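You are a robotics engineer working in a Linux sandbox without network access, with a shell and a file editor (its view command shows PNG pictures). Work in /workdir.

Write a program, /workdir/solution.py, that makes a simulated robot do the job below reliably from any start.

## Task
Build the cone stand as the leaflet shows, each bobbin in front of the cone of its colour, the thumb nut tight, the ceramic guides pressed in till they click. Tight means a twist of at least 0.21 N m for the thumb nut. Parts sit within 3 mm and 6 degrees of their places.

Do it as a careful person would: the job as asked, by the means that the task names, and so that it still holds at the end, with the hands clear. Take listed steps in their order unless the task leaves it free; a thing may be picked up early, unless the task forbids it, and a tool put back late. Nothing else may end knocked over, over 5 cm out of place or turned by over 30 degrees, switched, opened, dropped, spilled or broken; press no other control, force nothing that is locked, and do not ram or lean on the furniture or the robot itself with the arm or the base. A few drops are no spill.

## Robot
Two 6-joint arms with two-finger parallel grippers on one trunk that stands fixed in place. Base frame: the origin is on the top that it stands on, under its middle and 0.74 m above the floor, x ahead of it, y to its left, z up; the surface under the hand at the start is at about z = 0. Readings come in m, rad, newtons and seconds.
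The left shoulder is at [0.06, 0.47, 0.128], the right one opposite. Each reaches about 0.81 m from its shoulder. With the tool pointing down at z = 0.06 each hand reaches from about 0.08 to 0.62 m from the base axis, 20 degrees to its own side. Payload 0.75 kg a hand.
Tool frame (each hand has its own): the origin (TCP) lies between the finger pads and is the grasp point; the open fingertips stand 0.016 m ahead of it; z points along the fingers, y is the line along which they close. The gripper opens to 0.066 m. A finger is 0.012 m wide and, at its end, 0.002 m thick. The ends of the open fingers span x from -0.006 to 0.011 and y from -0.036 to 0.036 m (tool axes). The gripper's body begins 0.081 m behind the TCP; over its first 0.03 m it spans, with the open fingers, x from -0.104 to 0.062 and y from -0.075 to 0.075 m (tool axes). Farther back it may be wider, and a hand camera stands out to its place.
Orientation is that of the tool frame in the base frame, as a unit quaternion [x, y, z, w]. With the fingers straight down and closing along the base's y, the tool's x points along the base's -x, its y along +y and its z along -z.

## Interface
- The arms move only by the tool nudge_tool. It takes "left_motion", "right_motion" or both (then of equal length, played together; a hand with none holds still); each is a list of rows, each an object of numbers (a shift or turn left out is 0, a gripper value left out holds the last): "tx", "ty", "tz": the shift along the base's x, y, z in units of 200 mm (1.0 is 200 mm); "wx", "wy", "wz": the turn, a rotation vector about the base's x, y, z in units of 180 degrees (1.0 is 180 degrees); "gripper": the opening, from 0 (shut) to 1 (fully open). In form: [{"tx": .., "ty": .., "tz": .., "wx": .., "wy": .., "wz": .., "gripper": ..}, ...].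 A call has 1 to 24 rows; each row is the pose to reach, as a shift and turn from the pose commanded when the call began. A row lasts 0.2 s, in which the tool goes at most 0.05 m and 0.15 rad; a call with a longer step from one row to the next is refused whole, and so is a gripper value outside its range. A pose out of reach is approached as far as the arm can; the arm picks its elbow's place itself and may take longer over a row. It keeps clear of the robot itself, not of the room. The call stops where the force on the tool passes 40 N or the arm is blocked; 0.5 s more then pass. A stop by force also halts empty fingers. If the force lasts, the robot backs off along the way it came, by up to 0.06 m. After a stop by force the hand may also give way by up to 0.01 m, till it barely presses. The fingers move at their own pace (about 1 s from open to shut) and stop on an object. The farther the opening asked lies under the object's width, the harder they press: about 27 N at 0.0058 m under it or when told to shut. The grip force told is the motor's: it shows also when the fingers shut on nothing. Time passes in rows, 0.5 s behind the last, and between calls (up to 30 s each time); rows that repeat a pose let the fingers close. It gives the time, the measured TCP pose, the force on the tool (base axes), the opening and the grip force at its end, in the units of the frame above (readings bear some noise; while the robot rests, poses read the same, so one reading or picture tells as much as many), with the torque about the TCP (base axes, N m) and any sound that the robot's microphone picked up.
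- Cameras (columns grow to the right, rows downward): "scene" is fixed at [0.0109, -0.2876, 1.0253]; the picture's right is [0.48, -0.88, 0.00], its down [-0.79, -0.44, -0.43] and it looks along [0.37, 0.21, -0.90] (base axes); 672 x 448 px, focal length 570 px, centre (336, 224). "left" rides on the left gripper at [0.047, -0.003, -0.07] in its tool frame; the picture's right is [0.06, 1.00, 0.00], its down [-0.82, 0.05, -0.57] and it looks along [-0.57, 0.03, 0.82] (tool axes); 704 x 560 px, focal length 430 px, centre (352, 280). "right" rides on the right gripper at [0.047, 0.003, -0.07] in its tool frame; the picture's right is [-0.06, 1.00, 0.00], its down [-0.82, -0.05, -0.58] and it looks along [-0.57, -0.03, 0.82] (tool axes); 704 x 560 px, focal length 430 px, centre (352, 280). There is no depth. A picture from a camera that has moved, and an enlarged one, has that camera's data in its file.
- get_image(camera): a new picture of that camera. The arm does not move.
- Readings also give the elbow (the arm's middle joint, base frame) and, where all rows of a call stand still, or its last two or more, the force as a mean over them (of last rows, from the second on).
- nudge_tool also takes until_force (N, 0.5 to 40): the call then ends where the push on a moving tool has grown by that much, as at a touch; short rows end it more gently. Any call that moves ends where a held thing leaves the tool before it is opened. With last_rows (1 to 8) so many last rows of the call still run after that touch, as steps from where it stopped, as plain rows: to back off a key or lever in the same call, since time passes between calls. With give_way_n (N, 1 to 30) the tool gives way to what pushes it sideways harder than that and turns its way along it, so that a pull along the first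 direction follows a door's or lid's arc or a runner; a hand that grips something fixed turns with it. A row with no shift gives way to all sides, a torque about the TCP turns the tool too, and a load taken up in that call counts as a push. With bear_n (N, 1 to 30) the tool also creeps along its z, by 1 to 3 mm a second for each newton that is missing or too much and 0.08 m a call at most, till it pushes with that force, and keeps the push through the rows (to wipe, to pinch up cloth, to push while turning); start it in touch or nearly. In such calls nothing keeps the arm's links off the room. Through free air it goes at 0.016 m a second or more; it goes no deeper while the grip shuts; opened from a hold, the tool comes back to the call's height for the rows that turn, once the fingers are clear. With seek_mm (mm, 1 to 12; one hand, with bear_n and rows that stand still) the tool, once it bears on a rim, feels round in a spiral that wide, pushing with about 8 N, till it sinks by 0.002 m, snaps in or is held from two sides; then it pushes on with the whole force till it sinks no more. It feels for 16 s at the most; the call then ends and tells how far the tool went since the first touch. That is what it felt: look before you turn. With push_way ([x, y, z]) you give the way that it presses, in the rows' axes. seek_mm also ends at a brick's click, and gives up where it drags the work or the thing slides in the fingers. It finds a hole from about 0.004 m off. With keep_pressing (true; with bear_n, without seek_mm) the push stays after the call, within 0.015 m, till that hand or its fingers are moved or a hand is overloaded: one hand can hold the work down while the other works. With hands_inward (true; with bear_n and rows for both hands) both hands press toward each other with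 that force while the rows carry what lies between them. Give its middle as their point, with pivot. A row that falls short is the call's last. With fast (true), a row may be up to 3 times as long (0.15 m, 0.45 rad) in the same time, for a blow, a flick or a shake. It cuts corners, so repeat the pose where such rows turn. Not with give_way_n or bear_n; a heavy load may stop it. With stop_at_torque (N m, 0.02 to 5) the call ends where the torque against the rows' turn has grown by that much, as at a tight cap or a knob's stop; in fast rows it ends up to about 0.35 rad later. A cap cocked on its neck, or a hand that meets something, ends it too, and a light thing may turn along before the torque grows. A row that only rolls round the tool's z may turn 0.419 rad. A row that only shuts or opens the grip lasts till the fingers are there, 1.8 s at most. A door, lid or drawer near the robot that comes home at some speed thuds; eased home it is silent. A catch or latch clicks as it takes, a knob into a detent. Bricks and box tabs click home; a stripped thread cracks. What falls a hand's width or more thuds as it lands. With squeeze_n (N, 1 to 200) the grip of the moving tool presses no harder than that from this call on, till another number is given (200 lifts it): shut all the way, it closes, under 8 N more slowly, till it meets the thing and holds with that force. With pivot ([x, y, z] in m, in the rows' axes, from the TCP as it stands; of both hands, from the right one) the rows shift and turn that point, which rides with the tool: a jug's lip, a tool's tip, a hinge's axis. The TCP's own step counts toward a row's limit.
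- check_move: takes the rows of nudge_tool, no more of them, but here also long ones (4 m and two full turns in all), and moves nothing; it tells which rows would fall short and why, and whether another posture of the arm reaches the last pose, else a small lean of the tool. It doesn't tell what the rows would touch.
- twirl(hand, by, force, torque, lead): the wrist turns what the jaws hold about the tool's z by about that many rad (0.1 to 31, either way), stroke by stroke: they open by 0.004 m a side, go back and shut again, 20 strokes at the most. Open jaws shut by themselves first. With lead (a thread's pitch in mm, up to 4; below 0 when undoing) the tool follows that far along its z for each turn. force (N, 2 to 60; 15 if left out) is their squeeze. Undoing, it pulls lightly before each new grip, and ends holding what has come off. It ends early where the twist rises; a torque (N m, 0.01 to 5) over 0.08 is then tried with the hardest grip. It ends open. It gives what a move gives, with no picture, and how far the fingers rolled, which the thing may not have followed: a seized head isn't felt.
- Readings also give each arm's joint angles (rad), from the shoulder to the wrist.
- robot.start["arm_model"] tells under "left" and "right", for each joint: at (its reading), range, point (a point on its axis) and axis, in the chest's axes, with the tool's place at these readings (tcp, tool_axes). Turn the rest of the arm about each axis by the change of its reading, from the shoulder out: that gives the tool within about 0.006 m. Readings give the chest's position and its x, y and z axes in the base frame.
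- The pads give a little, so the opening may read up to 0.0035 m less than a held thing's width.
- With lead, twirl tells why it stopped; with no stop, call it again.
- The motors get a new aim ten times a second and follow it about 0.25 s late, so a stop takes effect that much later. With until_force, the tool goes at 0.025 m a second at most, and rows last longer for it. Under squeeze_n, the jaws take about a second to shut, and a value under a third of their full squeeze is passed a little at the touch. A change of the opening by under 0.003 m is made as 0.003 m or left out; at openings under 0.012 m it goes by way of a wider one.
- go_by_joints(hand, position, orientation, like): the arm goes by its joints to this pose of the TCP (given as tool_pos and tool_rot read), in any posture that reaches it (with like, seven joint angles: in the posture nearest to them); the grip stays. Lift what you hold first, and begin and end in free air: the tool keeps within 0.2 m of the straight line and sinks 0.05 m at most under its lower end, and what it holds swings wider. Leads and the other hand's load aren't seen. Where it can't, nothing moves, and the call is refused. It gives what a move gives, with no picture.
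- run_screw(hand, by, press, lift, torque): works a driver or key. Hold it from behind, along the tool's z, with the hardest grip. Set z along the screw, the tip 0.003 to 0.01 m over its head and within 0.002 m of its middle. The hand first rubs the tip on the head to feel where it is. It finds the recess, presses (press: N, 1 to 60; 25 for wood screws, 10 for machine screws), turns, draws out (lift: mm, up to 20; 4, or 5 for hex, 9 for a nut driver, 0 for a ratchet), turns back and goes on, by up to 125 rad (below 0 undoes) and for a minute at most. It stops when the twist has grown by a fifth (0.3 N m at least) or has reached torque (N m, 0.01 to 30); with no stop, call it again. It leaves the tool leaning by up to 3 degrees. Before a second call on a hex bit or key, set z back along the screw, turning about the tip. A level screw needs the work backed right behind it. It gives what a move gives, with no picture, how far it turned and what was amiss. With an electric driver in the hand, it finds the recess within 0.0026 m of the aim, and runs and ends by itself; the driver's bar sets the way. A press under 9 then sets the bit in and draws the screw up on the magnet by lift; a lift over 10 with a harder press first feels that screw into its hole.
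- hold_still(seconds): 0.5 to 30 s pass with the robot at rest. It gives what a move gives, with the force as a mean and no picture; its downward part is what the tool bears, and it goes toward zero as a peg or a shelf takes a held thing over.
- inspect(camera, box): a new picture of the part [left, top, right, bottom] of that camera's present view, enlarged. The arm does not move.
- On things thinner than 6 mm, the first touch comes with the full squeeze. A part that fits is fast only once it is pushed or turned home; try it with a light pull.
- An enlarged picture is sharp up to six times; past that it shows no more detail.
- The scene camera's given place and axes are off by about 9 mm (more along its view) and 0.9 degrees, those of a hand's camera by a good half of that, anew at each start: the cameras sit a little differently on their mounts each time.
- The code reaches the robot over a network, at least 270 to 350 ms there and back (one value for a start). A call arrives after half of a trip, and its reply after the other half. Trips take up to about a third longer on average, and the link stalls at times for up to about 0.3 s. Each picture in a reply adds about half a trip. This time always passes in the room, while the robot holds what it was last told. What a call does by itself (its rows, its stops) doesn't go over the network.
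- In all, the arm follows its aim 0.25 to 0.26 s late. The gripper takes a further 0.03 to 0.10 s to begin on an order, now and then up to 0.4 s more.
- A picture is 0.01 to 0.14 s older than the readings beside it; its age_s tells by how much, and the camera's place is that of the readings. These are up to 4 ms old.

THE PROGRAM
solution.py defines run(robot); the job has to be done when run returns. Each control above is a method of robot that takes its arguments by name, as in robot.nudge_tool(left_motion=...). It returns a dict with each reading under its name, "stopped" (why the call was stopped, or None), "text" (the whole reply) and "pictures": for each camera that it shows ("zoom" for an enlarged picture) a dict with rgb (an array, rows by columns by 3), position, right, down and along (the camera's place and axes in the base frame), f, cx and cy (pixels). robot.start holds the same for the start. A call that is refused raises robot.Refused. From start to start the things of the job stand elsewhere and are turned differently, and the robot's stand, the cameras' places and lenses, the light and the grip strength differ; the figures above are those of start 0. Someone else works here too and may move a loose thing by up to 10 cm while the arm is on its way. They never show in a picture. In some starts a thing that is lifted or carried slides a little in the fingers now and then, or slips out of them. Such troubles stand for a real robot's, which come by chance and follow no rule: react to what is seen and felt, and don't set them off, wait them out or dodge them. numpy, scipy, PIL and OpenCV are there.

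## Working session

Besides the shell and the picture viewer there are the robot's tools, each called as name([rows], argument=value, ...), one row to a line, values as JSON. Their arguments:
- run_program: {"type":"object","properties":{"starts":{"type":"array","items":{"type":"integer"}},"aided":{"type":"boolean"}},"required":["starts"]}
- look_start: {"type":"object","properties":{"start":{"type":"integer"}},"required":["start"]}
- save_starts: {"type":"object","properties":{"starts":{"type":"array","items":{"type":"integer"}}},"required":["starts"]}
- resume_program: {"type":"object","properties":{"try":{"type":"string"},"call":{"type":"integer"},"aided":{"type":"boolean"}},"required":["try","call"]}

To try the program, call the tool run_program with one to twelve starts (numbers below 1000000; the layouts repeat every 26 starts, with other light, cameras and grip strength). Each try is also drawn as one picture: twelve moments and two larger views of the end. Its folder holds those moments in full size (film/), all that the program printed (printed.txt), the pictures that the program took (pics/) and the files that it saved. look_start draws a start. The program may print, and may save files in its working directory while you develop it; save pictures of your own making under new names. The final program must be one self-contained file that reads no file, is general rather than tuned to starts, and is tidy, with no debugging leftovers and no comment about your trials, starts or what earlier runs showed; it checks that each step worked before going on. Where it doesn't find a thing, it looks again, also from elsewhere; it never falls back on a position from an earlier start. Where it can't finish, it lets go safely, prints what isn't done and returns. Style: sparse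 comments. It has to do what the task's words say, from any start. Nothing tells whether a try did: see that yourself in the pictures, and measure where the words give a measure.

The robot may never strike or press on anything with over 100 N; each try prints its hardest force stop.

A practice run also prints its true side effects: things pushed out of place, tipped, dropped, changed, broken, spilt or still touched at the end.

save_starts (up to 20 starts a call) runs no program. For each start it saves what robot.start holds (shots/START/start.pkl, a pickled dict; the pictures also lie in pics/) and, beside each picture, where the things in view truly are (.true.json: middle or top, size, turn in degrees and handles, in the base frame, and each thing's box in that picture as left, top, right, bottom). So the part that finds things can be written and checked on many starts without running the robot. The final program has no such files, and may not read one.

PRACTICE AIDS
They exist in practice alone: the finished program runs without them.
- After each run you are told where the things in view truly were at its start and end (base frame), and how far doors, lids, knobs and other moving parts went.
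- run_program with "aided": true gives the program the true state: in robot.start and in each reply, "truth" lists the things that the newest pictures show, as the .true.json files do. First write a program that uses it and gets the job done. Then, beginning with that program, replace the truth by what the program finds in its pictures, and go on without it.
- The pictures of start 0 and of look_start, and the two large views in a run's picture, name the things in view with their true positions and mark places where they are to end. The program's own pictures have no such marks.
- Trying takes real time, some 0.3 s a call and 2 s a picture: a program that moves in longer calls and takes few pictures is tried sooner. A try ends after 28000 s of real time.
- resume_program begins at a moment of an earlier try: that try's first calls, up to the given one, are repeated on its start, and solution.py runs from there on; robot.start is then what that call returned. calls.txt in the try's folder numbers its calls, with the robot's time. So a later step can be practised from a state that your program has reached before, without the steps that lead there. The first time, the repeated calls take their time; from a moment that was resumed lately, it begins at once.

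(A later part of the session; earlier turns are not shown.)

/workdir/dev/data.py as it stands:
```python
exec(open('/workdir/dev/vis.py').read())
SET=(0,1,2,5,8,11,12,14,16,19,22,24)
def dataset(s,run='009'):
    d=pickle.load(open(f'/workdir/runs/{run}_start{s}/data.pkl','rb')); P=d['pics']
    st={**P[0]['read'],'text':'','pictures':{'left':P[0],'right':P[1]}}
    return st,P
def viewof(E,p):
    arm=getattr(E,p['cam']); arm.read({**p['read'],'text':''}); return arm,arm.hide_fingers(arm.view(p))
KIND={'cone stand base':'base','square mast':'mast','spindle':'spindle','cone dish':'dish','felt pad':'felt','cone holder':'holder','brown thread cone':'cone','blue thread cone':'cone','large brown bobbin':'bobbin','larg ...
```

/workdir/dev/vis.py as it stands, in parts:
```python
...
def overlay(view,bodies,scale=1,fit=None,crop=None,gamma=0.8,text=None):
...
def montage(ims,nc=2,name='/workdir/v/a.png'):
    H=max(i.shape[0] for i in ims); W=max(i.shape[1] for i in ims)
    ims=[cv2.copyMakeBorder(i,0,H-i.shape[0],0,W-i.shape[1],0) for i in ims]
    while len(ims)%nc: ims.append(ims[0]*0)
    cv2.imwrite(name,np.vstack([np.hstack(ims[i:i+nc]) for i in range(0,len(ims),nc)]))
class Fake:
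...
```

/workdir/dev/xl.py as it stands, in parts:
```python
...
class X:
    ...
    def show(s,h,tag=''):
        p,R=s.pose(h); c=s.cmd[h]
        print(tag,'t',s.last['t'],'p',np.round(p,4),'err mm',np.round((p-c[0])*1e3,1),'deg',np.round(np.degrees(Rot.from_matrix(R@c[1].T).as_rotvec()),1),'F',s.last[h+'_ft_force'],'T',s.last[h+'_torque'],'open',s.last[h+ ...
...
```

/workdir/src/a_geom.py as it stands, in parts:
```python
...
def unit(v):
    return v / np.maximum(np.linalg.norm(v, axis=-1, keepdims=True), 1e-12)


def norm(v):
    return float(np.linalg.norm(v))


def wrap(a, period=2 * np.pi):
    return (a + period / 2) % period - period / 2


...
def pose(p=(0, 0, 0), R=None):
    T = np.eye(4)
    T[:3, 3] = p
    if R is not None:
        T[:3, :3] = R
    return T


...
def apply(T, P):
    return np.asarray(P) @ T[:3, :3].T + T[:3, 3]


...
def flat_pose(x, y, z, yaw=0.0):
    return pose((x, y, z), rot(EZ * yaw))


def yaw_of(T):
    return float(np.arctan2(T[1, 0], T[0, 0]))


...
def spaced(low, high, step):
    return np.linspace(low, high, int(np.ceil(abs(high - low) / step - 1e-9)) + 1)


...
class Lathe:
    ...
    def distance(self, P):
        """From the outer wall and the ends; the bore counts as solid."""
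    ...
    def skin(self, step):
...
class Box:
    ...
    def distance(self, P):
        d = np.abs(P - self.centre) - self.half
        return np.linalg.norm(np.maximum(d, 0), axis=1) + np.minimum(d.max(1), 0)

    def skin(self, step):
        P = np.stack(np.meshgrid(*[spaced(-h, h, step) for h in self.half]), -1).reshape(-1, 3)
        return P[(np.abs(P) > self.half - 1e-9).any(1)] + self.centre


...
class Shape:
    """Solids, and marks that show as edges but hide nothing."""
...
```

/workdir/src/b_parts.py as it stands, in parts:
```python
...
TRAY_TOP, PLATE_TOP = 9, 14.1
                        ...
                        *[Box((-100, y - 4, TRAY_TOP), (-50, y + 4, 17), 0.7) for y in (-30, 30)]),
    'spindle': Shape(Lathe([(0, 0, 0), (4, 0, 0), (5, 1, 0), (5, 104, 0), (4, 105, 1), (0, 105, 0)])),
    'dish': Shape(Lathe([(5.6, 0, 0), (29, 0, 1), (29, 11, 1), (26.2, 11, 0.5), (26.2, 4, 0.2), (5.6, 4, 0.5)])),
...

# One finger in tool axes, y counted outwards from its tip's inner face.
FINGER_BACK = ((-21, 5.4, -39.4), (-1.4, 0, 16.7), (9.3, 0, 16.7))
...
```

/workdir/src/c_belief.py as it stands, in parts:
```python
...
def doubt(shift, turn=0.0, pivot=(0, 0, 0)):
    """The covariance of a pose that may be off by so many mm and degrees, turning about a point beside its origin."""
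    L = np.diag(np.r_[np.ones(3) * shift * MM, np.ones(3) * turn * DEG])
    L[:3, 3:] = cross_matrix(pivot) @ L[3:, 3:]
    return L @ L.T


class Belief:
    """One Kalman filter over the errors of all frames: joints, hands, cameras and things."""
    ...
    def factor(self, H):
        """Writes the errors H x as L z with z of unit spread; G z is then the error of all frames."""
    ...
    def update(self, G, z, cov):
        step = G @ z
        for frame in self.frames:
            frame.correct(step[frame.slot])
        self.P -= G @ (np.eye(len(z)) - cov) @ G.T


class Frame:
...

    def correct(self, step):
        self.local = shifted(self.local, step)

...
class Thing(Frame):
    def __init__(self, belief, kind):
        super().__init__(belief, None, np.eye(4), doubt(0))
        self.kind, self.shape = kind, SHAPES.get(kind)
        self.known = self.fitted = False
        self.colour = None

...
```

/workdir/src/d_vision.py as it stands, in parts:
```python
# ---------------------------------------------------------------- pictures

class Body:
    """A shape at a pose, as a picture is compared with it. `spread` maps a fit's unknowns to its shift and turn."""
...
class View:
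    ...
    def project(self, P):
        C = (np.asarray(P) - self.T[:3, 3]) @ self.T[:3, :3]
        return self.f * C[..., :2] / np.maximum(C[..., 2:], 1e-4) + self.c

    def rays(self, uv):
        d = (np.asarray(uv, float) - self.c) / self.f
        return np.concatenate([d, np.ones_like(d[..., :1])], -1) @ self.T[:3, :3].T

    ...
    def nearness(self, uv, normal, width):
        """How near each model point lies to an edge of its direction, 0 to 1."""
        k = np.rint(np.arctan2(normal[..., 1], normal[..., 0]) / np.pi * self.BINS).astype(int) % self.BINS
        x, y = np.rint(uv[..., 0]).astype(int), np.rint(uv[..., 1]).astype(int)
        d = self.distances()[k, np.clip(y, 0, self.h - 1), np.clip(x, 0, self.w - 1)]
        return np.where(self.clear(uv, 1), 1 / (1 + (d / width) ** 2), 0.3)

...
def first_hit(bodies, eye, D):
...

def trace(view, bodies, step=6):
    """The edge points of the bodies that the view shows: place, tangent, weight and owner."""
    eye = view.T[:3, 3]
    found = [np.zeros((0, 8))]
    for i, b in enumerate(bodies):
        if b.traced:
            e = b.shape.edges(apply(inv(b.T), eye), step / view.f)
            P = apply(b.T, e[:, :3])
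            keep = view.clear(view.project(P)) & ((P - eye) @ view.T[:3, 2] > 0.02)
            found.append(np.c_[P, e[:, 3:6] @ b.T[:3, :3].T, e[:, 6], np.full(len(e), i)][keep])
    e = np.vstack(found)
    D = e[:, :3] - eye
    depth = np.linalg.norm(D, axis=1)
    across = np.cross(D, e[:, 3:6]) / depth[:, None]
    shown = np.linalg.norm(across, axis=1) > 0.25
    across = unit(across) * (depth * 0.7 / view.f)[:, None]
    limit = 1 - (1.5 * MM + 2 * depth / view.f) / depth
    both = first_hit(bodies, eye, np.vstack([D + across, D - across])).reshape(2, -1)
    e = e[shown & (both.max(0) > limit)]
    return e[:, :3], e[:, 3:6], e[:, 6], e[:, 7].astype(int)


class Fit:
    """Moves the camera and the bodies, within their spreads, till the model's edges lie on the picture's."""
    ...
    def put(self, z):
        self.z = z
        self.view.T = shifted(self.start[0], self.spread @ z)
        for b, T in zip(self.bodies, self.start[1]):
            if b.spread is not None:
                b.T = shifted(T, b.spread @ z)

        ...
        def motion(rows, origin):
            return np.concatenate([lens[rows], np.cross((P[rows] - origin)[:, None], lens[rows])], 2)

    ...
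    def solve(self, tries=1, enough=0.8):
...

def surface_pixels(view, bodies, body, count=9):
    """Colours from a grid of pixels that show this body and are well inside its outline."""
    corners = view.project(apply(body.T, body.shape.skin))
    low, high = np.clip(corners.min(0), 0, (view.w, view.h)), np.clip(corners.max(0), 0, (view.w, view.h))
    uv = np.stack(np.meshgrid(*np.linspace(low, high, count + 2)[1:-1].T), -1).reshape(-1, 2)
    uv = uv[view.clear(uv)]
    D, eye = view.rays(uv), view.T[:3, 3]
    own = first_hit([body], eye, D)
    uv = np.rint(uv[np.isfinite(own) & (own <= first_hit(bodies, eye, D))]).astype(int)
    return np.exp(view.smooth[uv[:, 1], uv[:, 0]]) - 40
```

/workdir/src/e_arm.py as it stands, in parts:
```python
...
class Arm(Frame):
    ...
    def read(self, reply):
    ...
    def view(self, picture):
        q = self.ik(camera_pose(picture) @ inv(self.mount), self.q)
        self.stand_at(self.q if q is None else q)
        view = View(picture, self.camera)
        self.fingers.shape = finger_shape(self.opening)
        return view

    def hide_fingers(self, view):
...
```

View /workdir/v/a.png

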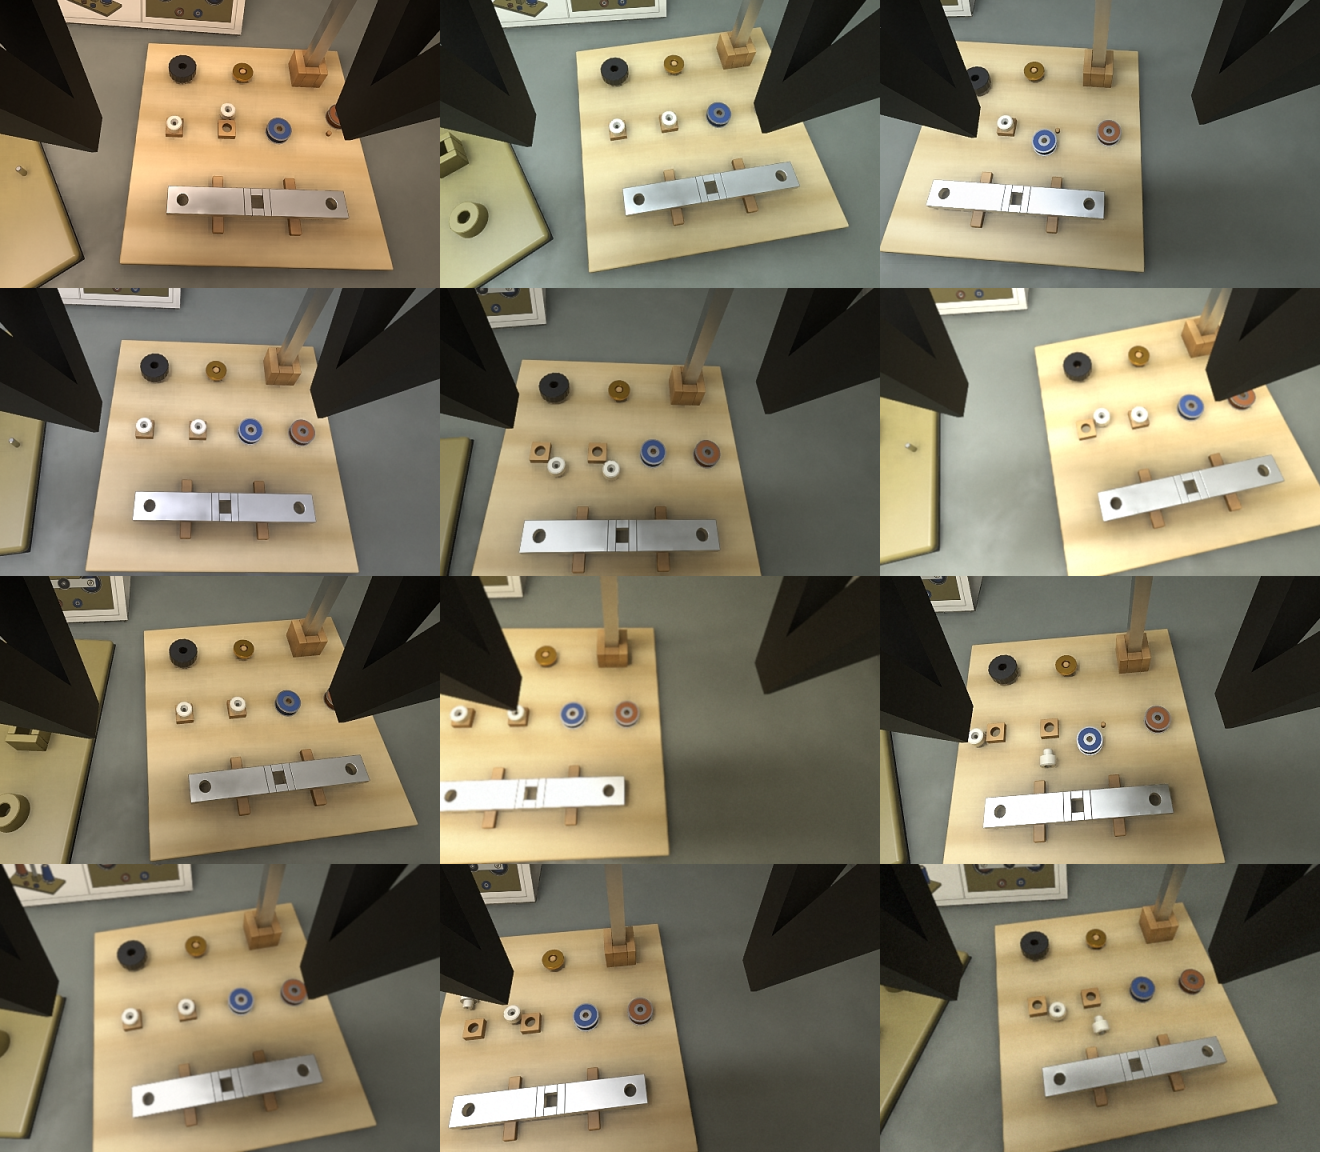

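```bash
cd /workdir
python3 - <<'EOF'
s=open('src/b_parts.py').read()
s=s.replace('''    'spindle': Shape(''','''    'leaflet': Shape(Box((0, -212, 0), (3, 212, 302), 0, (1, 0, 1))),
    'spindle': Shape(''')
s=s.replace('''# One finger in tool axes''','''# Log colours beside the trays' wood: brightness, red less green, blue less green.
WOOD = np.array([5.1, 0.13, -0.31])
COLOURS = {
    'base': {'olive': (-0.25, -0.02, -0.1)}, 'left tray': {'wood': (0, 0, 0)}, 'right tray': {'wood': (0, 0, 0)},
    'leaflet': {'white': (0.1, -0.08, 0.18)}, 'spindle': {'steel': (-0.45, -0.02, 0.08)}, 'mast': {'steel': (-0.55, -0.08, 0.14)},
    'dish': {'black': (-1.13, -0.09, 0.24)}, 'felt': {'red': (-0.8, 1.04, 0.12)}, 'holder': {'white': (-0.25, -0.04, 0.08)},
    'cone': {'brown': (-1.09, 0.35, -0.33), 'blue': (-1.12, -0.33, 0.61)},
    'bobbin': {'brown': (-0.66, 0.16, -0.07), 'blue': (-0.62, -0.28, 0.47)},
    'guide arm': {'steel': (-0.04, -0.1, 0.22)}, 'washer': {'brass': (-0.77, 0.16, -0.56)},
    'nut': {'black': (-1.18, -0.08, 0.19)}, 'guide': {'white': (0.04, -0.06, 0.17)},
}

# The tilts, in degrees, at which a loose thing can rest.
TILTS = {'leaflet': (30,), 'holder': (0, 97.1), 'guide': (0, 90), 'cone': (0, 95.5), 'spindle': (90,), 'mast': (90,)}
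SQUARE = ('base', 'left tray', 'right tray', 'leaflet', 'mast', 'guide arm')


def resting(shape, heading, tilt, x, y, level):
    """The pose at which a shape rests on a level with its middle over x, y."""
    R = rot(EZ * heading) @ rot(EY * tilt)
    middle = R @ shape.centre
    return pose((x - middle[0], y - middle[1], level - (shape.skin @ R[2]).min()), R)


# One finger in tool axes''')
open('src/b_parts.py','w').write(s)

s=open('src/d_vision.py').read()
a=s.index('def trace(view, bodies'); b=s.index('    e = np.vstack(found)')
s=s[:a]+'''def trace(view, bodies, step=6, whole=False):
    """The edge points of the bodies that face the camera: place, tangent, weight and owner."""
    eye = view.T[:3, 3]
    found = [np.zeros((0, 8))]
    for i, b in enumerate(bodies):
        if b.traced:
            e = b.shape.edges(apply(inv(b.T), eye), step / view.f)
            P = apply(b.T, e[:, :3])
            keep = (view.clear(view.project(P)) | whole) & ((P - eye) @ view.T[:3, 2] > 0.02)
            found.append(np.c_[P, e[:, 3:6] @ b.T[:3, :3].T, e[:, 6], np.full(len(e), i)][keep])
'''+s[b:]
s=s[:s.index('def surface_pixels')]+'''def tone(rgb):
    v = np.log(np.maximum(rgb, 0) + 10)
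    return np.stack([v.mean(-1), v[..., 0] - v[..., 1], v[..., 2] - v[..., 1]], -1)


def likeness(tones, wanted):
    tolerance = np.array([0.45, 0.11, 0.13]) + 0.15 * np.abs(wanted) * (0, 1, 1)
    return np.exp(-0.5 * (((tones - wanted) / tolerance) ** 2).sum(-1))


def surface_tones(view, bodies, body, count=10):
    """The tones of a grid of pixels that show this body."""
    corners = view.project(apply(body.T, body.shape.skin))
    low, high = np.clip(corners.min(0), 0, (view.w, view.h)), np.clip(corners.max(0), 0, (view.w, view.h))
    uv = np.stack(np.meshgrid(*np.linspace(low, high, count + 2)[1:-1].T), -1).reshape(-1, 2)
    uv = uv[view.clear(uv)]
    D, eye = view.rays(uv), view.T[:3, 3]
    own = first_hit([body], eye, D)
    uv = np.rint(uv[np.isfinite(own) & (own <= first_hit(bodies, eye, D))]).astype(int)
    return tone(np.exp(view.smooth[uv[:, 1], uv[:, 0]]) - 40)


def scan(view, shape, poses, tile, width, painted):
    """Slides the shape about each pose by up to half a tile. Returns the poses at which edges and colour fit, best first."""
    rng, results = np.random.default_rng(0), []
    inside = shape.centre + 0.75 * (shape.skin[rng.permutation(len(shape.skin))[:24]] - shape.centre)
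    for T in poses:
        depth = norm(apply(T, shape.centre) - view.T[:3, 3])
        line = spaced(-tile / 2, tile / 2, 1.2 * width * depth / view.f)
        shifts = np.stack(np.meshgrid(line, line, 0.0), -1).reshape(-1, 1, 3)
        uv = view.project(apply(T, inside) + shifts)
        x, y = np.rint(np.clip(uv, 0, (view.w - 1, view.h - 1))).astype(int).T
        clear = view.clear(uv, 1)
        colour = np.where(clear, painted[y, x].T, 0.3).mean(1) * (clear.mean(1) > 0.3)
        shifts, colour = shifts[colour > 0.3], colour[colour > 0.3]
        if not len(colour):
            continue
        P, tangent, weight, _ = trace(view, [Body(shape, T)], max(6, 0.1 * shape.radius * view.f / depth), whole=True)
        if len(P) < 8:
            continue
        along = view.project(P + MM * tangent) - view.project(P)
        edges = view.nearness(view.project(P + shifts), along[:, ::-1] * (-1, 1), width) @ weight / weight.sum()
        k = (edges + 0.4 * colour).argmax()
        results.append((edges[k] + 0.4 * colour[k], pose(shifts[k, 0]) @ T))
    return sorted(results, key=lambda r: -r[0])
'''
open('src/d_vision.py','w').write(s)
EOF
cat > src/f_eyes.py <<'EOF'
# ---------------------------------------------------------------- looking

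class Eyes:
    """Keeps the belief in step with what the hand cameras show."""

    def __init__(self, robot):
        self.robot, self.belief = robot, Belief()
        self.left, self.right = self.arms = [Arm(robot, self.belief, name) for name in ('left', 'right')]
        self.things = []
        self.wood = {arm.camera: WOOD for arm in self.arms}
        self.base, self.leaflet = self.add('base'), self.add('leaflet')
        self.trays = {arm: self.add(arm.name + ' tray') for arm in self.arms}

    def add(self, kind):
        self.things.append(Thing(self.belief, kind))
        return self.things[-1]

    def known(self):
        return [t for t in self.things if t.known]

    def picture(self, arm, box=None):
        if box is None:
            return self.robot.get_image(camera=arm.name)['pictures'][arm.name]
        return self.robot.inspect(camera=arm.name, box=[int(v) for v in box])['pictures']['zoom']

    def look(self, arm, box=None):
        return arm.hide_fingers(arm.view(self.picture(arm, box)))

    def compare(self, view, things, absent=()):
        """A fit of these things to the view; other known things only hide them."""
        L, G = self.belief.factor(np.vstack([f.motion(f.T[:3, 3]) for f in [view.camera, *things]]))
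        bodies = [Body(t.shape, t.T, L[6 * i + 6:6 * i + 12]) for i, t in enumerate(things)]
        bodies += [Body(t.shape, t.T, traced=False) for t in self.known() if t not in things and t not in absent]
        view.T = view.camera.T
        fit = Fit(view, bodies, L[:6])
        fit.gain = G
        return fit

    def accept(self, fit):
        self.belief.update(fit.gain, fit.z, fit.cov)
        fit.view.T = fit.view.camera.T

    def find_fingers(self, arm, picture):
        fit = self.compare(arm.view(picture), [arm.fingers]).solve(14, 0.85)
        if fit.score > 0.75:
            self.accept(fit)
        return fit.score > 0.75

    def colour_of(self, fit, thing, body):
        """The likeliest of the thing's colours and how well it is met."""
        tones = surface_tones(fit.view, fit.bodies, body) - self.wood[fit.view.camera]
        if len(tones) < 5:
            return thing.colour, 0.5
        met = {name: float(np.quantile(likeness(tones, np.array(wanted)), 0.7)) for name, wanted in COLOURS[thing.kind].items()}
        name = max(met, key=met.get)
        return name, met[name]

    def in_view(self, view, thing):
        P = apply(thing.T, thing.shape.skin[::3])
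        return (view.clear(view.project(P)) & ((P - view.T[:3, 3]) @ view.T[:3, 2] > 0.02)).mean()

    def track(self, view, things=None):
        """Fits known things to the view. Returns those that it shows and those that are not where they were."""
        view.T = view.camera.T
        things = [t for t in (self.known() if things is None else things) if self.in_view(view, t) > 0.02]
        missing = []
        while things:
            fit = self.compare(view, things, missing).solve(2, 0.6)
            poor = [t for t, b in zip(things, fit.bodies) if b.seen > 8 and not self.convincing(fit, t, b, 0.4)]
            if not poor:
                self.accept(fit)
                self.note_wood(fit, things)
                return [t for t, b in zip(things, fit.bodies) if b.seen > 8], missing
            missing += poor
            things = [t for t in things if t not in poor]
        view.T = view.camera.T
        return [], missing

    def convincing(self, fit, thing, body, least):
        colour, met = self.colour_of(fit, thing, body)
        thing.support = body.support + 0.3 * min(met - 0.5, 0)
        if thing.support > least + 0.1 and thing.colour is None:
            thing.colour = colour
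        return thing.support > least and thing.colour in (None, colour)

    def note_wood(self, fit, things):
        for thing, body in zip(things, fit.bodies):
            if thing in self.trays.values():
                tones = surface_tones(fit.view, fit.bodies, body, 14)
                if len(tones) > 30:
                    self.wood[fit.view.camera] = np.median(tones, 0)

    def level_at(self, x, y):
        for thing, top in [(self.base, PLATE_TOP)] + [(tray, TRAY_TOP) for tray in self.trays.values()]:
            if thing.known and (np.abs(apply(inv(thing.T), (x, y, 0))[:2]) < thing.shape.high[:2]).all():
                return thing.T[2, 3] + top * MM
        return 0.0

    def guesses(self, view, thing, centre, radius, tilts):
        """Likely resting poses of the thing round a centre."""
        shape, large = thing.shape, thing.shape.radius > 0.125
        tile, width = (0.1, 8) if large else (0.04, 2.0 + 25 * shape.radius)
        tones = tone(np.exp(view.smooth) - 40) - self.wood[view.camera]
        painted = np.max([likeness(tones, np.array(wanted)) for name, wanted in COLOURS[thing.kind].items()
                          if thing.colour in (None, name)], 0)
        line, poses = spaced(-radius, radius, tile), []
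        turn = np.clip(1.5 * width * norm(view.T[:3, 3] - np.r_[centre[:2], 0]) / view.f / shape.radius, 5 * DEG, 20 * DEG)
        for x, y in [centre[:2] + (a, b) for a in line for b in line if np.hypot(a, b) < radius + tile / 2]:
            for tilt in tilts:
                if thing.kind == 'leaflet' or thing in self.trays.values():
                    headings = spaced(-30 * DEG, 30 * DEG, turn)
                else:
                    headings = spaced(-np.pi, np.pi, turn)[1:] if tilt or thing.kind in SQUARE else [0.0]
                poses += [resting(shape, h, tilt * DEG, x, y, 0.0 if large else self.level_at(x, y)) for h in headings]
        found = []
        for score, T in scan(view, shape, poses, tile, width, painted):
            middle = apply(T, shape.centre)
            if len(found) == 4 or score < 0.55:
                break
            if not any(norm(middle - apply(F, shape.centre)) < 0.3 * shape.radius and norm(gap(T, F)[3:]) < 0.6 for F in found):
                if large or self.room_for(thing, T) > -4 * MM:
                    found.append(T)
        return found

    def room_for(self, thing, T):
        P = apply(T, thing.shape.centre + 0.8 * (thing.shape.skin - thing.shape.centre))
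        return min([t.shape.distance(apply(inv(t.T), P)).min() for t in self.known()
                    if t is not thing and t.shape.radius < 0.125], default=1.0)

    def hunt(self, view, thing, centre, radius):
        """Looks for a thing whose place is not known."""
        thing.known = False
        view.T = view.camera.T
        shape, large = thing.shape, thing.shape.radius > 0.125
        others = [t for t in self.known() if t.shape.radius > 0.125 and self.in_view(view, t) > 0.1]
        colour, tried = thing.colour, []
        for T in self.guesses(view, thing, np.asarray(centre), radius, TILTS.get(thing.kind, (0,))):
            middle = T[:3, :3] @ shape.centre
            if large:
                priors = [doubt((12, 12, 0), (0, 0, 4), middle)]
            else:
                spin = 8 if thing.kind in SQUARE or T[2, 2] < 0.9 else 0
                priors = [doubt((4, 4, 1.5), (0.5, 0.5, spin), middle), doubt(4, (12, 12, spin), middle)]
            for n, prior in enumerate(priors):
                thing.put(T, prior)
                fit = self.compare(view, [thing] + others).solve(2 if large else 1, 0.7)
                self.convincing(fit, thing, fit.bodies[0], 1.0)
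                tried.append((thing.support - 0.12 * n - 1.5 / (fit.bodies[0].seen + 1), T, prior, fit))
            view.T = view.camera.T
        thing.known, thing.colour = False, colour
        if tried:
            merit, T, prior, fit = max(tried, key=lambda r: r[0])
            self.tried = tried
            if merit > 0.5:
                thing.put(T, prior)
                self.accept(fit)
                thing.colour = self.colour_of(fit, thing, fit.bodies[0])[0]
        return thing.known
EOF
cat > dev/t11.py <<'EOF'
exec(open('/workdir/dev/data.py').read())
ims=[]
for s in [int(a) for a in sys.argv[1:]] or SET:
    st,P=dataset(s); E=Eyes(Fake(st)); tr=P[0]['truth']; out=[]
    for arm in E.arms: E.find_fingers(arm,st['pictures'][arm.name])
    for th,idx,c,r in ((E.base,(2,3),(.35,-.1),.18),(E.trays[E.right],(4,5),(.37,-.37),.15),(E.leaflet,(3,5),(.62,-.1),.2),(E.trays[E.left],(7,8),(.35,.21),.15)):
        for i in idx:
            arm,v=viewof(E,P[i]); t=time.time(); E.tried=[]
            if not th.known:
                ok=E.hunt(v,th,c,r); out.append(f'{th.kind[:5]} {ok} {np.array(sorted([x[0] for x in E.tried])[::-1][:2])} {time.time()-t:.1f}s')
                if not ok: ims.append(overlay(v,[Body(th.shape,max(E.tried,key=lambda r:r[0])[1])] if E.tried else [],.6,text=(s,th.kind)))
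            if th.known: E.track(v)
    b=[t for t in tr if 'base' in t['name']][0]
    print(s,*out,'base err',(E.base.T[:2,3]-b['centre'][:2])/MM,round(wrap(yaw_of(E.base.T)-b['yaw']*DEG)/DEG,1),'leaf',E.leaflet.T[:2,3])
if ims: montage(ims[:6],3)
EOF
export OMP_NUM_THREADS=1 OPENBLAS_NUM_THREADS=1; python3 dev/t11.py
```

```text
0 base True [0.85 0.57] 13.2s right True [0.62 0.62] 2.0s leafl True [0.86 0.48] 1.6s left  True [0.76 0.76] 1.2s base err [-1.12 -3.5 ] -0.8 leaf [ 0.78 -0.16]
1 base True [0.85 0.56] 8.1s right True [0.6 0.6] 2.1s leafl True [0.86 0.68] 1.4s left  True [0.77 0.75] 1.2s base err [-2.33  3.69] 0.1 leaf [ 0.77 -0.12]
2 base True [0.8 0.8] 7.9s right True [0.58 0.58] 1.3s leafl True [0.94 0.71] 1.6s left  True [0.79 0.78] 1.8s base err [ 6.86 -5.34] -1.3 leaf [ 0.57 -0.01]
5 base True [0.83 0.77] 8.7s right True [0.62 0.62] 1.9s leafl True [0.91 0.75] 1.5s left  True [0.75 0.54] 1.1s base err [-16.39   3.76] 0.6 leaf [ 0.75 -0.04]
8 base True [0.82 0.54] 13.6s right True [0.72 0.72] 2.2s leafl True [0.78 0.76] 1.7s left  True [0.75 0.71] 2.0s base err [-45.09  27.44] 7.9 leaf [0.68 0.15]
11 base True [0.8  0.52] 7.5s right True [0.59 0.42] 1.9s leafl True [0.75 0.43] 1.7s left  True [0.81 0.8 ] 1.3s base err [ 13.73 -11.04] -3.0 leaf [ 0.78 -0.03]
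12 base True [0.83 0.81] 15.0s right True [0.6 0.6] 3.3s leafl True [0.71 0.69] 2.2s left  True [0.73 0.64] 1.9s base err [-4.89  4.58] 0.6 leaf [ 0.74 -0.06]
14 base True [0.79 0.53] 19.2s right True [0.58 0.58] 2.2s leafl True [0.88 0.7 ] 2.4s left  True [0.78 0.77] 2.5s base err [ 3.13 -4.5 ] -0.7 leaf [ 0.53 -0.02]
16 base True [0.82 0.5 ] 13.4s right True [0.68 0.68] 2.2s leafl True [0.91 0.72] 2.4s left  True [0.78 0.6 ] 1.8s base err [ 29.83 -21.08] -5.4 leaf [ 0.57 -0.03]
19 base True [0.76 0.75] 14.7s right True [0.62 0.62] 3.0s leafl True [0.84 0.83] 2.1s left  True [0.81 0.6 ] 1.7s base err [  9.77 -10.67] -2.8 leaf [ 0.53 -0.17]
22 base True [0.8  0.47] 16.0s right True [0.68 0.41] 2.2s leafl True [0.61 0.42] 2.0s left  True [0.83 0.5 ] 2.4s base err [2.87 0.54] -0.3 leaf [0.76 0.02]
24 base True [0.74 0.74] 15.8s right True [0.6 0.6] 2.8s leafl True [0.91 0.68] 2.0s left  True [0.82 0.51] 1.1s base err [ 26.07 -28.16] -4.5 leaf [ 0.56 -0.21]
```

```bash
cd /workdir && python3 - <<'EOF'
s=open('src/d_vision.py').read()
s=s[:s.index('def scan(view')]+'''def scan(view, shape, poses, tile, width, painted):
    """Slides the shape about each pose by up to half a tile. Returns the poses at which edges and colour fit, best first."""
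    def paint(uv):
        x, y = np.rint(np.clip(uv, 0, (view.w - 1, view.h - 1))).astype(int).T
        return painted[y, x].T

    inside = shape.skin[np.random.default_rng(0).permutation(len(shape.skin))[:24]] * 0.75 + 0.25 * shape.centre
    results = []
    for T in poses:
        depth = norm(apply(T, shape.centre) - view.T[:3, 3])
        line = spaced(-tile / 2, tile / 2, 1.2 * width * depth / view.f)
        shifts = np.stack(np.meshgrid(line, line, 0.0), -1).reshape(-1, 1, 3)
        uv = view.project(apply(T, inside) + shifts)
        clear = view.clear(uv, 1)
        colour = np.where(clear, paint(uv), 0.3).mean(1) * (clear.mean(1) > 0.25)
        shifts, colour = shifts[colour > 0.33], colour[colour > 0.33]
        if not len(colour):
            continue
        P, tangent, weight, _ = trace(view, [Body(shape, T)], max(6, 0.12 * shape.radius * view.f / depth), whole=True)
        if len(P) < 8:
            continue
        normal = unit(view.project(P + MM * tangent) - view.project(P))[:, ::-1] * (-1, 1)
        uv = view.project(P + shifts)
        contrast = np.abs(paint(uv + 1.3 * width * normal) - paint(uv - 1.3 * width * normal))
        edges = view.nearness(uv, normal, width) + np.where(view.clear(uv, 1), contrast, 0.1)
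        score = edges @ weight / weight.sum() + 0.4 * colour
        results.append((score.max(), pose(shifts[score.argmax(), 0]) @ T))
    return sorted(results, key=lambda r: -r[0])
'''
open('src/d_vision.py','w').write(s)
s=open('src/c_belief.py').read()
s=s.replace('''    def correct(self, step):''','''    def tie(self, M):
        """Adds M x to this frame's error."""
        P = self.belief.P
        P[self.slot] += M @ P
        P[:, self.slot] += P @ M.T

    def correct(self, step):''')
open('src/c_belief.py','w').write(s)
s=open('src/f_eyes.py').read()
a=s.index('    def guesses(self')
s=s[:a]+'''    def guesses(self, view, thing, centre, radius):
        """Likely resting poses of the thing round a centre, with their scores."""
        shape = thing.shape
        tile, width = (0.12, 8) if thing.large else (0.04, 2.0 + 25 * shape.radius)
        tones = tone(np.exp(view.smooth) - 40) - self.wood[view.camera]
        painted = np.max([likeness(tones, np.array(wanted)) for name, wanted in COLOURS[thing.kind].items()
                          if thing.colour in (None, name)], 0)
        line, poses = spaced(-radius, radius, tile), []
        turn = np.clip(1.5 * width * norm(view.T[:3, 3] - np.r_[centre[:2], 0]) / view.f / shape.radius, 6 * DEG, 20 * DEG)
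        for x, y in [centre[:2] + (a, b) for a in line for b in line if np.hypot(a, b) < radius + tile / 2]:
            for tilt in TILTS.get(thing.kind, (0,)):
                span = HEADINGS.get(thing.kind, 180 if tilt else 0) * DEG
                level = 0.0 if thing.large else self.level_at(x, y)
                poses += [resting(shape, heading, tilt * DEG, x, y, level) for heading in spaced(-span, span, turn)]
        found = []
        for score, T in scan(view, shape, poses, tile, width, painted):
            if len(found) == 4 or score < max([0.6] + [0.75 * s for s, _ in found]):
                break
            middle = apply(T, shape.centre)
            same = any(norm(middle - apply(F, shape.centre)) < 0.3 * shape.radius and norm(gap(T, F)[3:]) < 0.6 for _, F in found)
            if not same and (thing.large or self.room_for(thing, T) > -3 * MM):
                found.append((score, T))
        if thing is self.base:
            found += [(score, T @ flat_pose(0, 0, 0, np.pi)) for score, T in found]
        return found

    def room_for(self, thing, T):
        P = apply(T, thing.shape.centre + 0.8 * (thing.shape.skin - thing.shape.centre))
        return min([t.shape.distance(apply(inv(t.T), P)).min() for t in self.known() if t is not thing and not t.large], default=1.0)

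    def suppose(self, view, thing, T, cov):
        """Puts a thing where a picture suggests it, so that it shares the camera's error in the plane."""
        thing.put(T, cov)
        thing.tie(view.camera.motion(T[:3, 3]) * np.array([1, 1, 0, 0, 0, 1])[:, None])

    def hunt(self, view, thing, centre, radius):
        """Looks for a thing whose place is not known."""
        thing.known = False
        view.T = view.camera.T
        others = [t for t in self.known() if t.large and t is not self.leaflet and self.in_view(view, t) > 0.1]
        colour, tried = thing.colour, []
        for score, T in self.guesses(view, thing, np.asarray(centre), radius):
            middle = T[:3, :3] @ thing.shape.centre
            if thing.large:
                priors = [doubt((15, 15, 0), (0, 0, 5), middle)]
            else:
                spin = 8 if thing.kind in HEADINGS or T[2, 2] < 0.9 else 0
                priors = [doubt((4, 4, 1.5), (0.5, 0.5, spin), middle), doubt(4, (12, 12, spin), middle)]
            for n, prior in enumerate(priors):
                self.suppose(view, thing, T, prior)
                fit = self.compare(view, [thing] + others).solve(2 if thing.large else 1, 0.7)
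                self.convincing(fit, thing, fit.bodies[0], 1.0)
                merit = thing.support - 0.12 * n - 1.5 / (fit.bodies[0].seen + 1)
                tried.append((merit + 0.3 * score, merit, T, prior, fit))
        thing.known, self.tried = False, tried
        if tried:
            _, merit, T, prior, fit = max(tried, key=lambda r: r[0])
            if merit > 0.5:
                self.suppose(view, thing, T, prior)
                self.accept(fit)
                thing.colour = self.colour_of(fit, thing, fit.bodies[0])[0]
        view.T = view.camera.T
        return thing.known
'''
s=s.replace("colour, tried = thing.colour, []","tried = []")
open('src/f_eyes.py','w').write(s)
s=open('src/b_parts.py').read()
s=s.replace("SQUARE = ('base', 'left tray', 'right tray', 'leaflet', 'mast', 'guide arm')","# How far either way to try the heading of a thing that is not round.\nHEADINGS = {'base': 90, 'left tray': 30, 'right tray': 30, 'leaflet': 18, 'mast': 180, 'guide arm': 90}")
open('src/b_parts.py','w').write(s)
s=open('src/c_belief.py').read()
s=s.replace("        self.known = self.fitted = False\n","        self.large = kind in ('base', 'left tray', 'right tray', 'leaflet')\n        self.known = self.fitted = False\n")
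open('src/c_belief.py','w').write(s)
EOF
sed -i 's/max(E.tried,key=lambda r:r\[0\])\[1\]/max(E.tried,key=lambda r:r[0])[2]/' dev/t11.py
export OMP_NUM_THREADS=1 OPENBLAS_NUM_THREADS=1; python3 dev/t11.py 0 1 2 5 8 11 > /tmp/a & python3 dev/t11.py 12 14 16 19 22 24 >/tmp/b; wait; cat /tmp/a /tmp/b
```

```text
0 base True [1.29 1.  ] 5.7s right True [1.01] 2.4s leafl True [1.24 1.21] 2.4s left  True [1.15] 1.1s base err [-6.09 -0.65] -0.1 leaf [ 0.78 -0.14]
1 base True [1.2  1.08] 6.2s right True [1.01] 2.1s leafl True [1.26 1.03] 2.7s left  True [1.16 0.61] 2.0s base err [1.09 0.33] -0.6 leaf [ 0.54 -0.2 ]
2 base True [1.15 0.82] 7.3s right True [0.98] 1.4s leafl True [1.36 1.15] 2.2s left  True [1.2] 1.5s base err [-2.51  0.65] 0.1 leaf [ 0.54 -0.01]
5 base True [1.24 0.92] 3.2s right True [1.04] 1.7s leafl True [1.34 1.21] 1.4s left  True [1.04 0.83] 1.6s base err [-25.12   9.59] 1.8 leaf [ 0.74 -0.03]
8 base True [1.24 1.16] 7.4s right True [1.16] 1.5s leafl True [1.21 1.18] 2.5s left  True [1.19] 1.2s base err [10.68 -7.13] -0.2 leaf [ 0.78 -0.08]
11 base True [1.2  0.89] 4.4s right True [0.97] 1.3s leafl True [1.11 1.  ] 1.6s left  True [1.18 1.09] 1.3s base err [-5.2   4.29] 0.2 leaf [ 0.53 -0.06]
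12 base True [1.21 0.98] 8.1s right True [1.07] 2.6s leafl True [1.13 1.09] 2.2s left  True [1.13 1.05] 1.7s base err [ 2.99 -4.91] -1.1 leaf [0.76 0.04]
14 base True [1.24 0.99] 9.0s right True [0.98] 1.6s leafl True [1.16 1.11] 2.3s left  True [1.26] 1.7s base err [-0.86 -2.85] -0.2 leaf [ 0.54 -0.02]
16 base True [1.18 0.86] 7.4s right True [1.09 1.01] 1.6s leafl True [1.31 0.99] 2.1s left  True [1.13 1.08] 1.7s base err [-9.63  6.78] 0.5 leaf [0.53 0.02]
19 base True [1.16 1.15] 5.7s right True [1.07 0.96] 1.8s leafl True [1.14 1.11] 1.9s left  True [1.17 0.85] 1.9s base err [-5.67  0.11] -0.0 leaf [ 0.74 -0.16]
22 base True [1.17 1.1 ] 6.8s right True [1.11] 1.2s leafl True [1.2  1.03] 1.5s left  True [1.31] 1.4s base err [1.5  1.61] -0.1 leaf [ 0.54 -0.  ]
24 base True [1.13 0.88] 5.8s right True [1.06] 1.3s leafl True [1.25 1.09] 1.5s left  True [1.17 1.12] 0.8s base err [ 22.41 -21.89] -3.4 leaf [ 0.56 -0.2 ]
```

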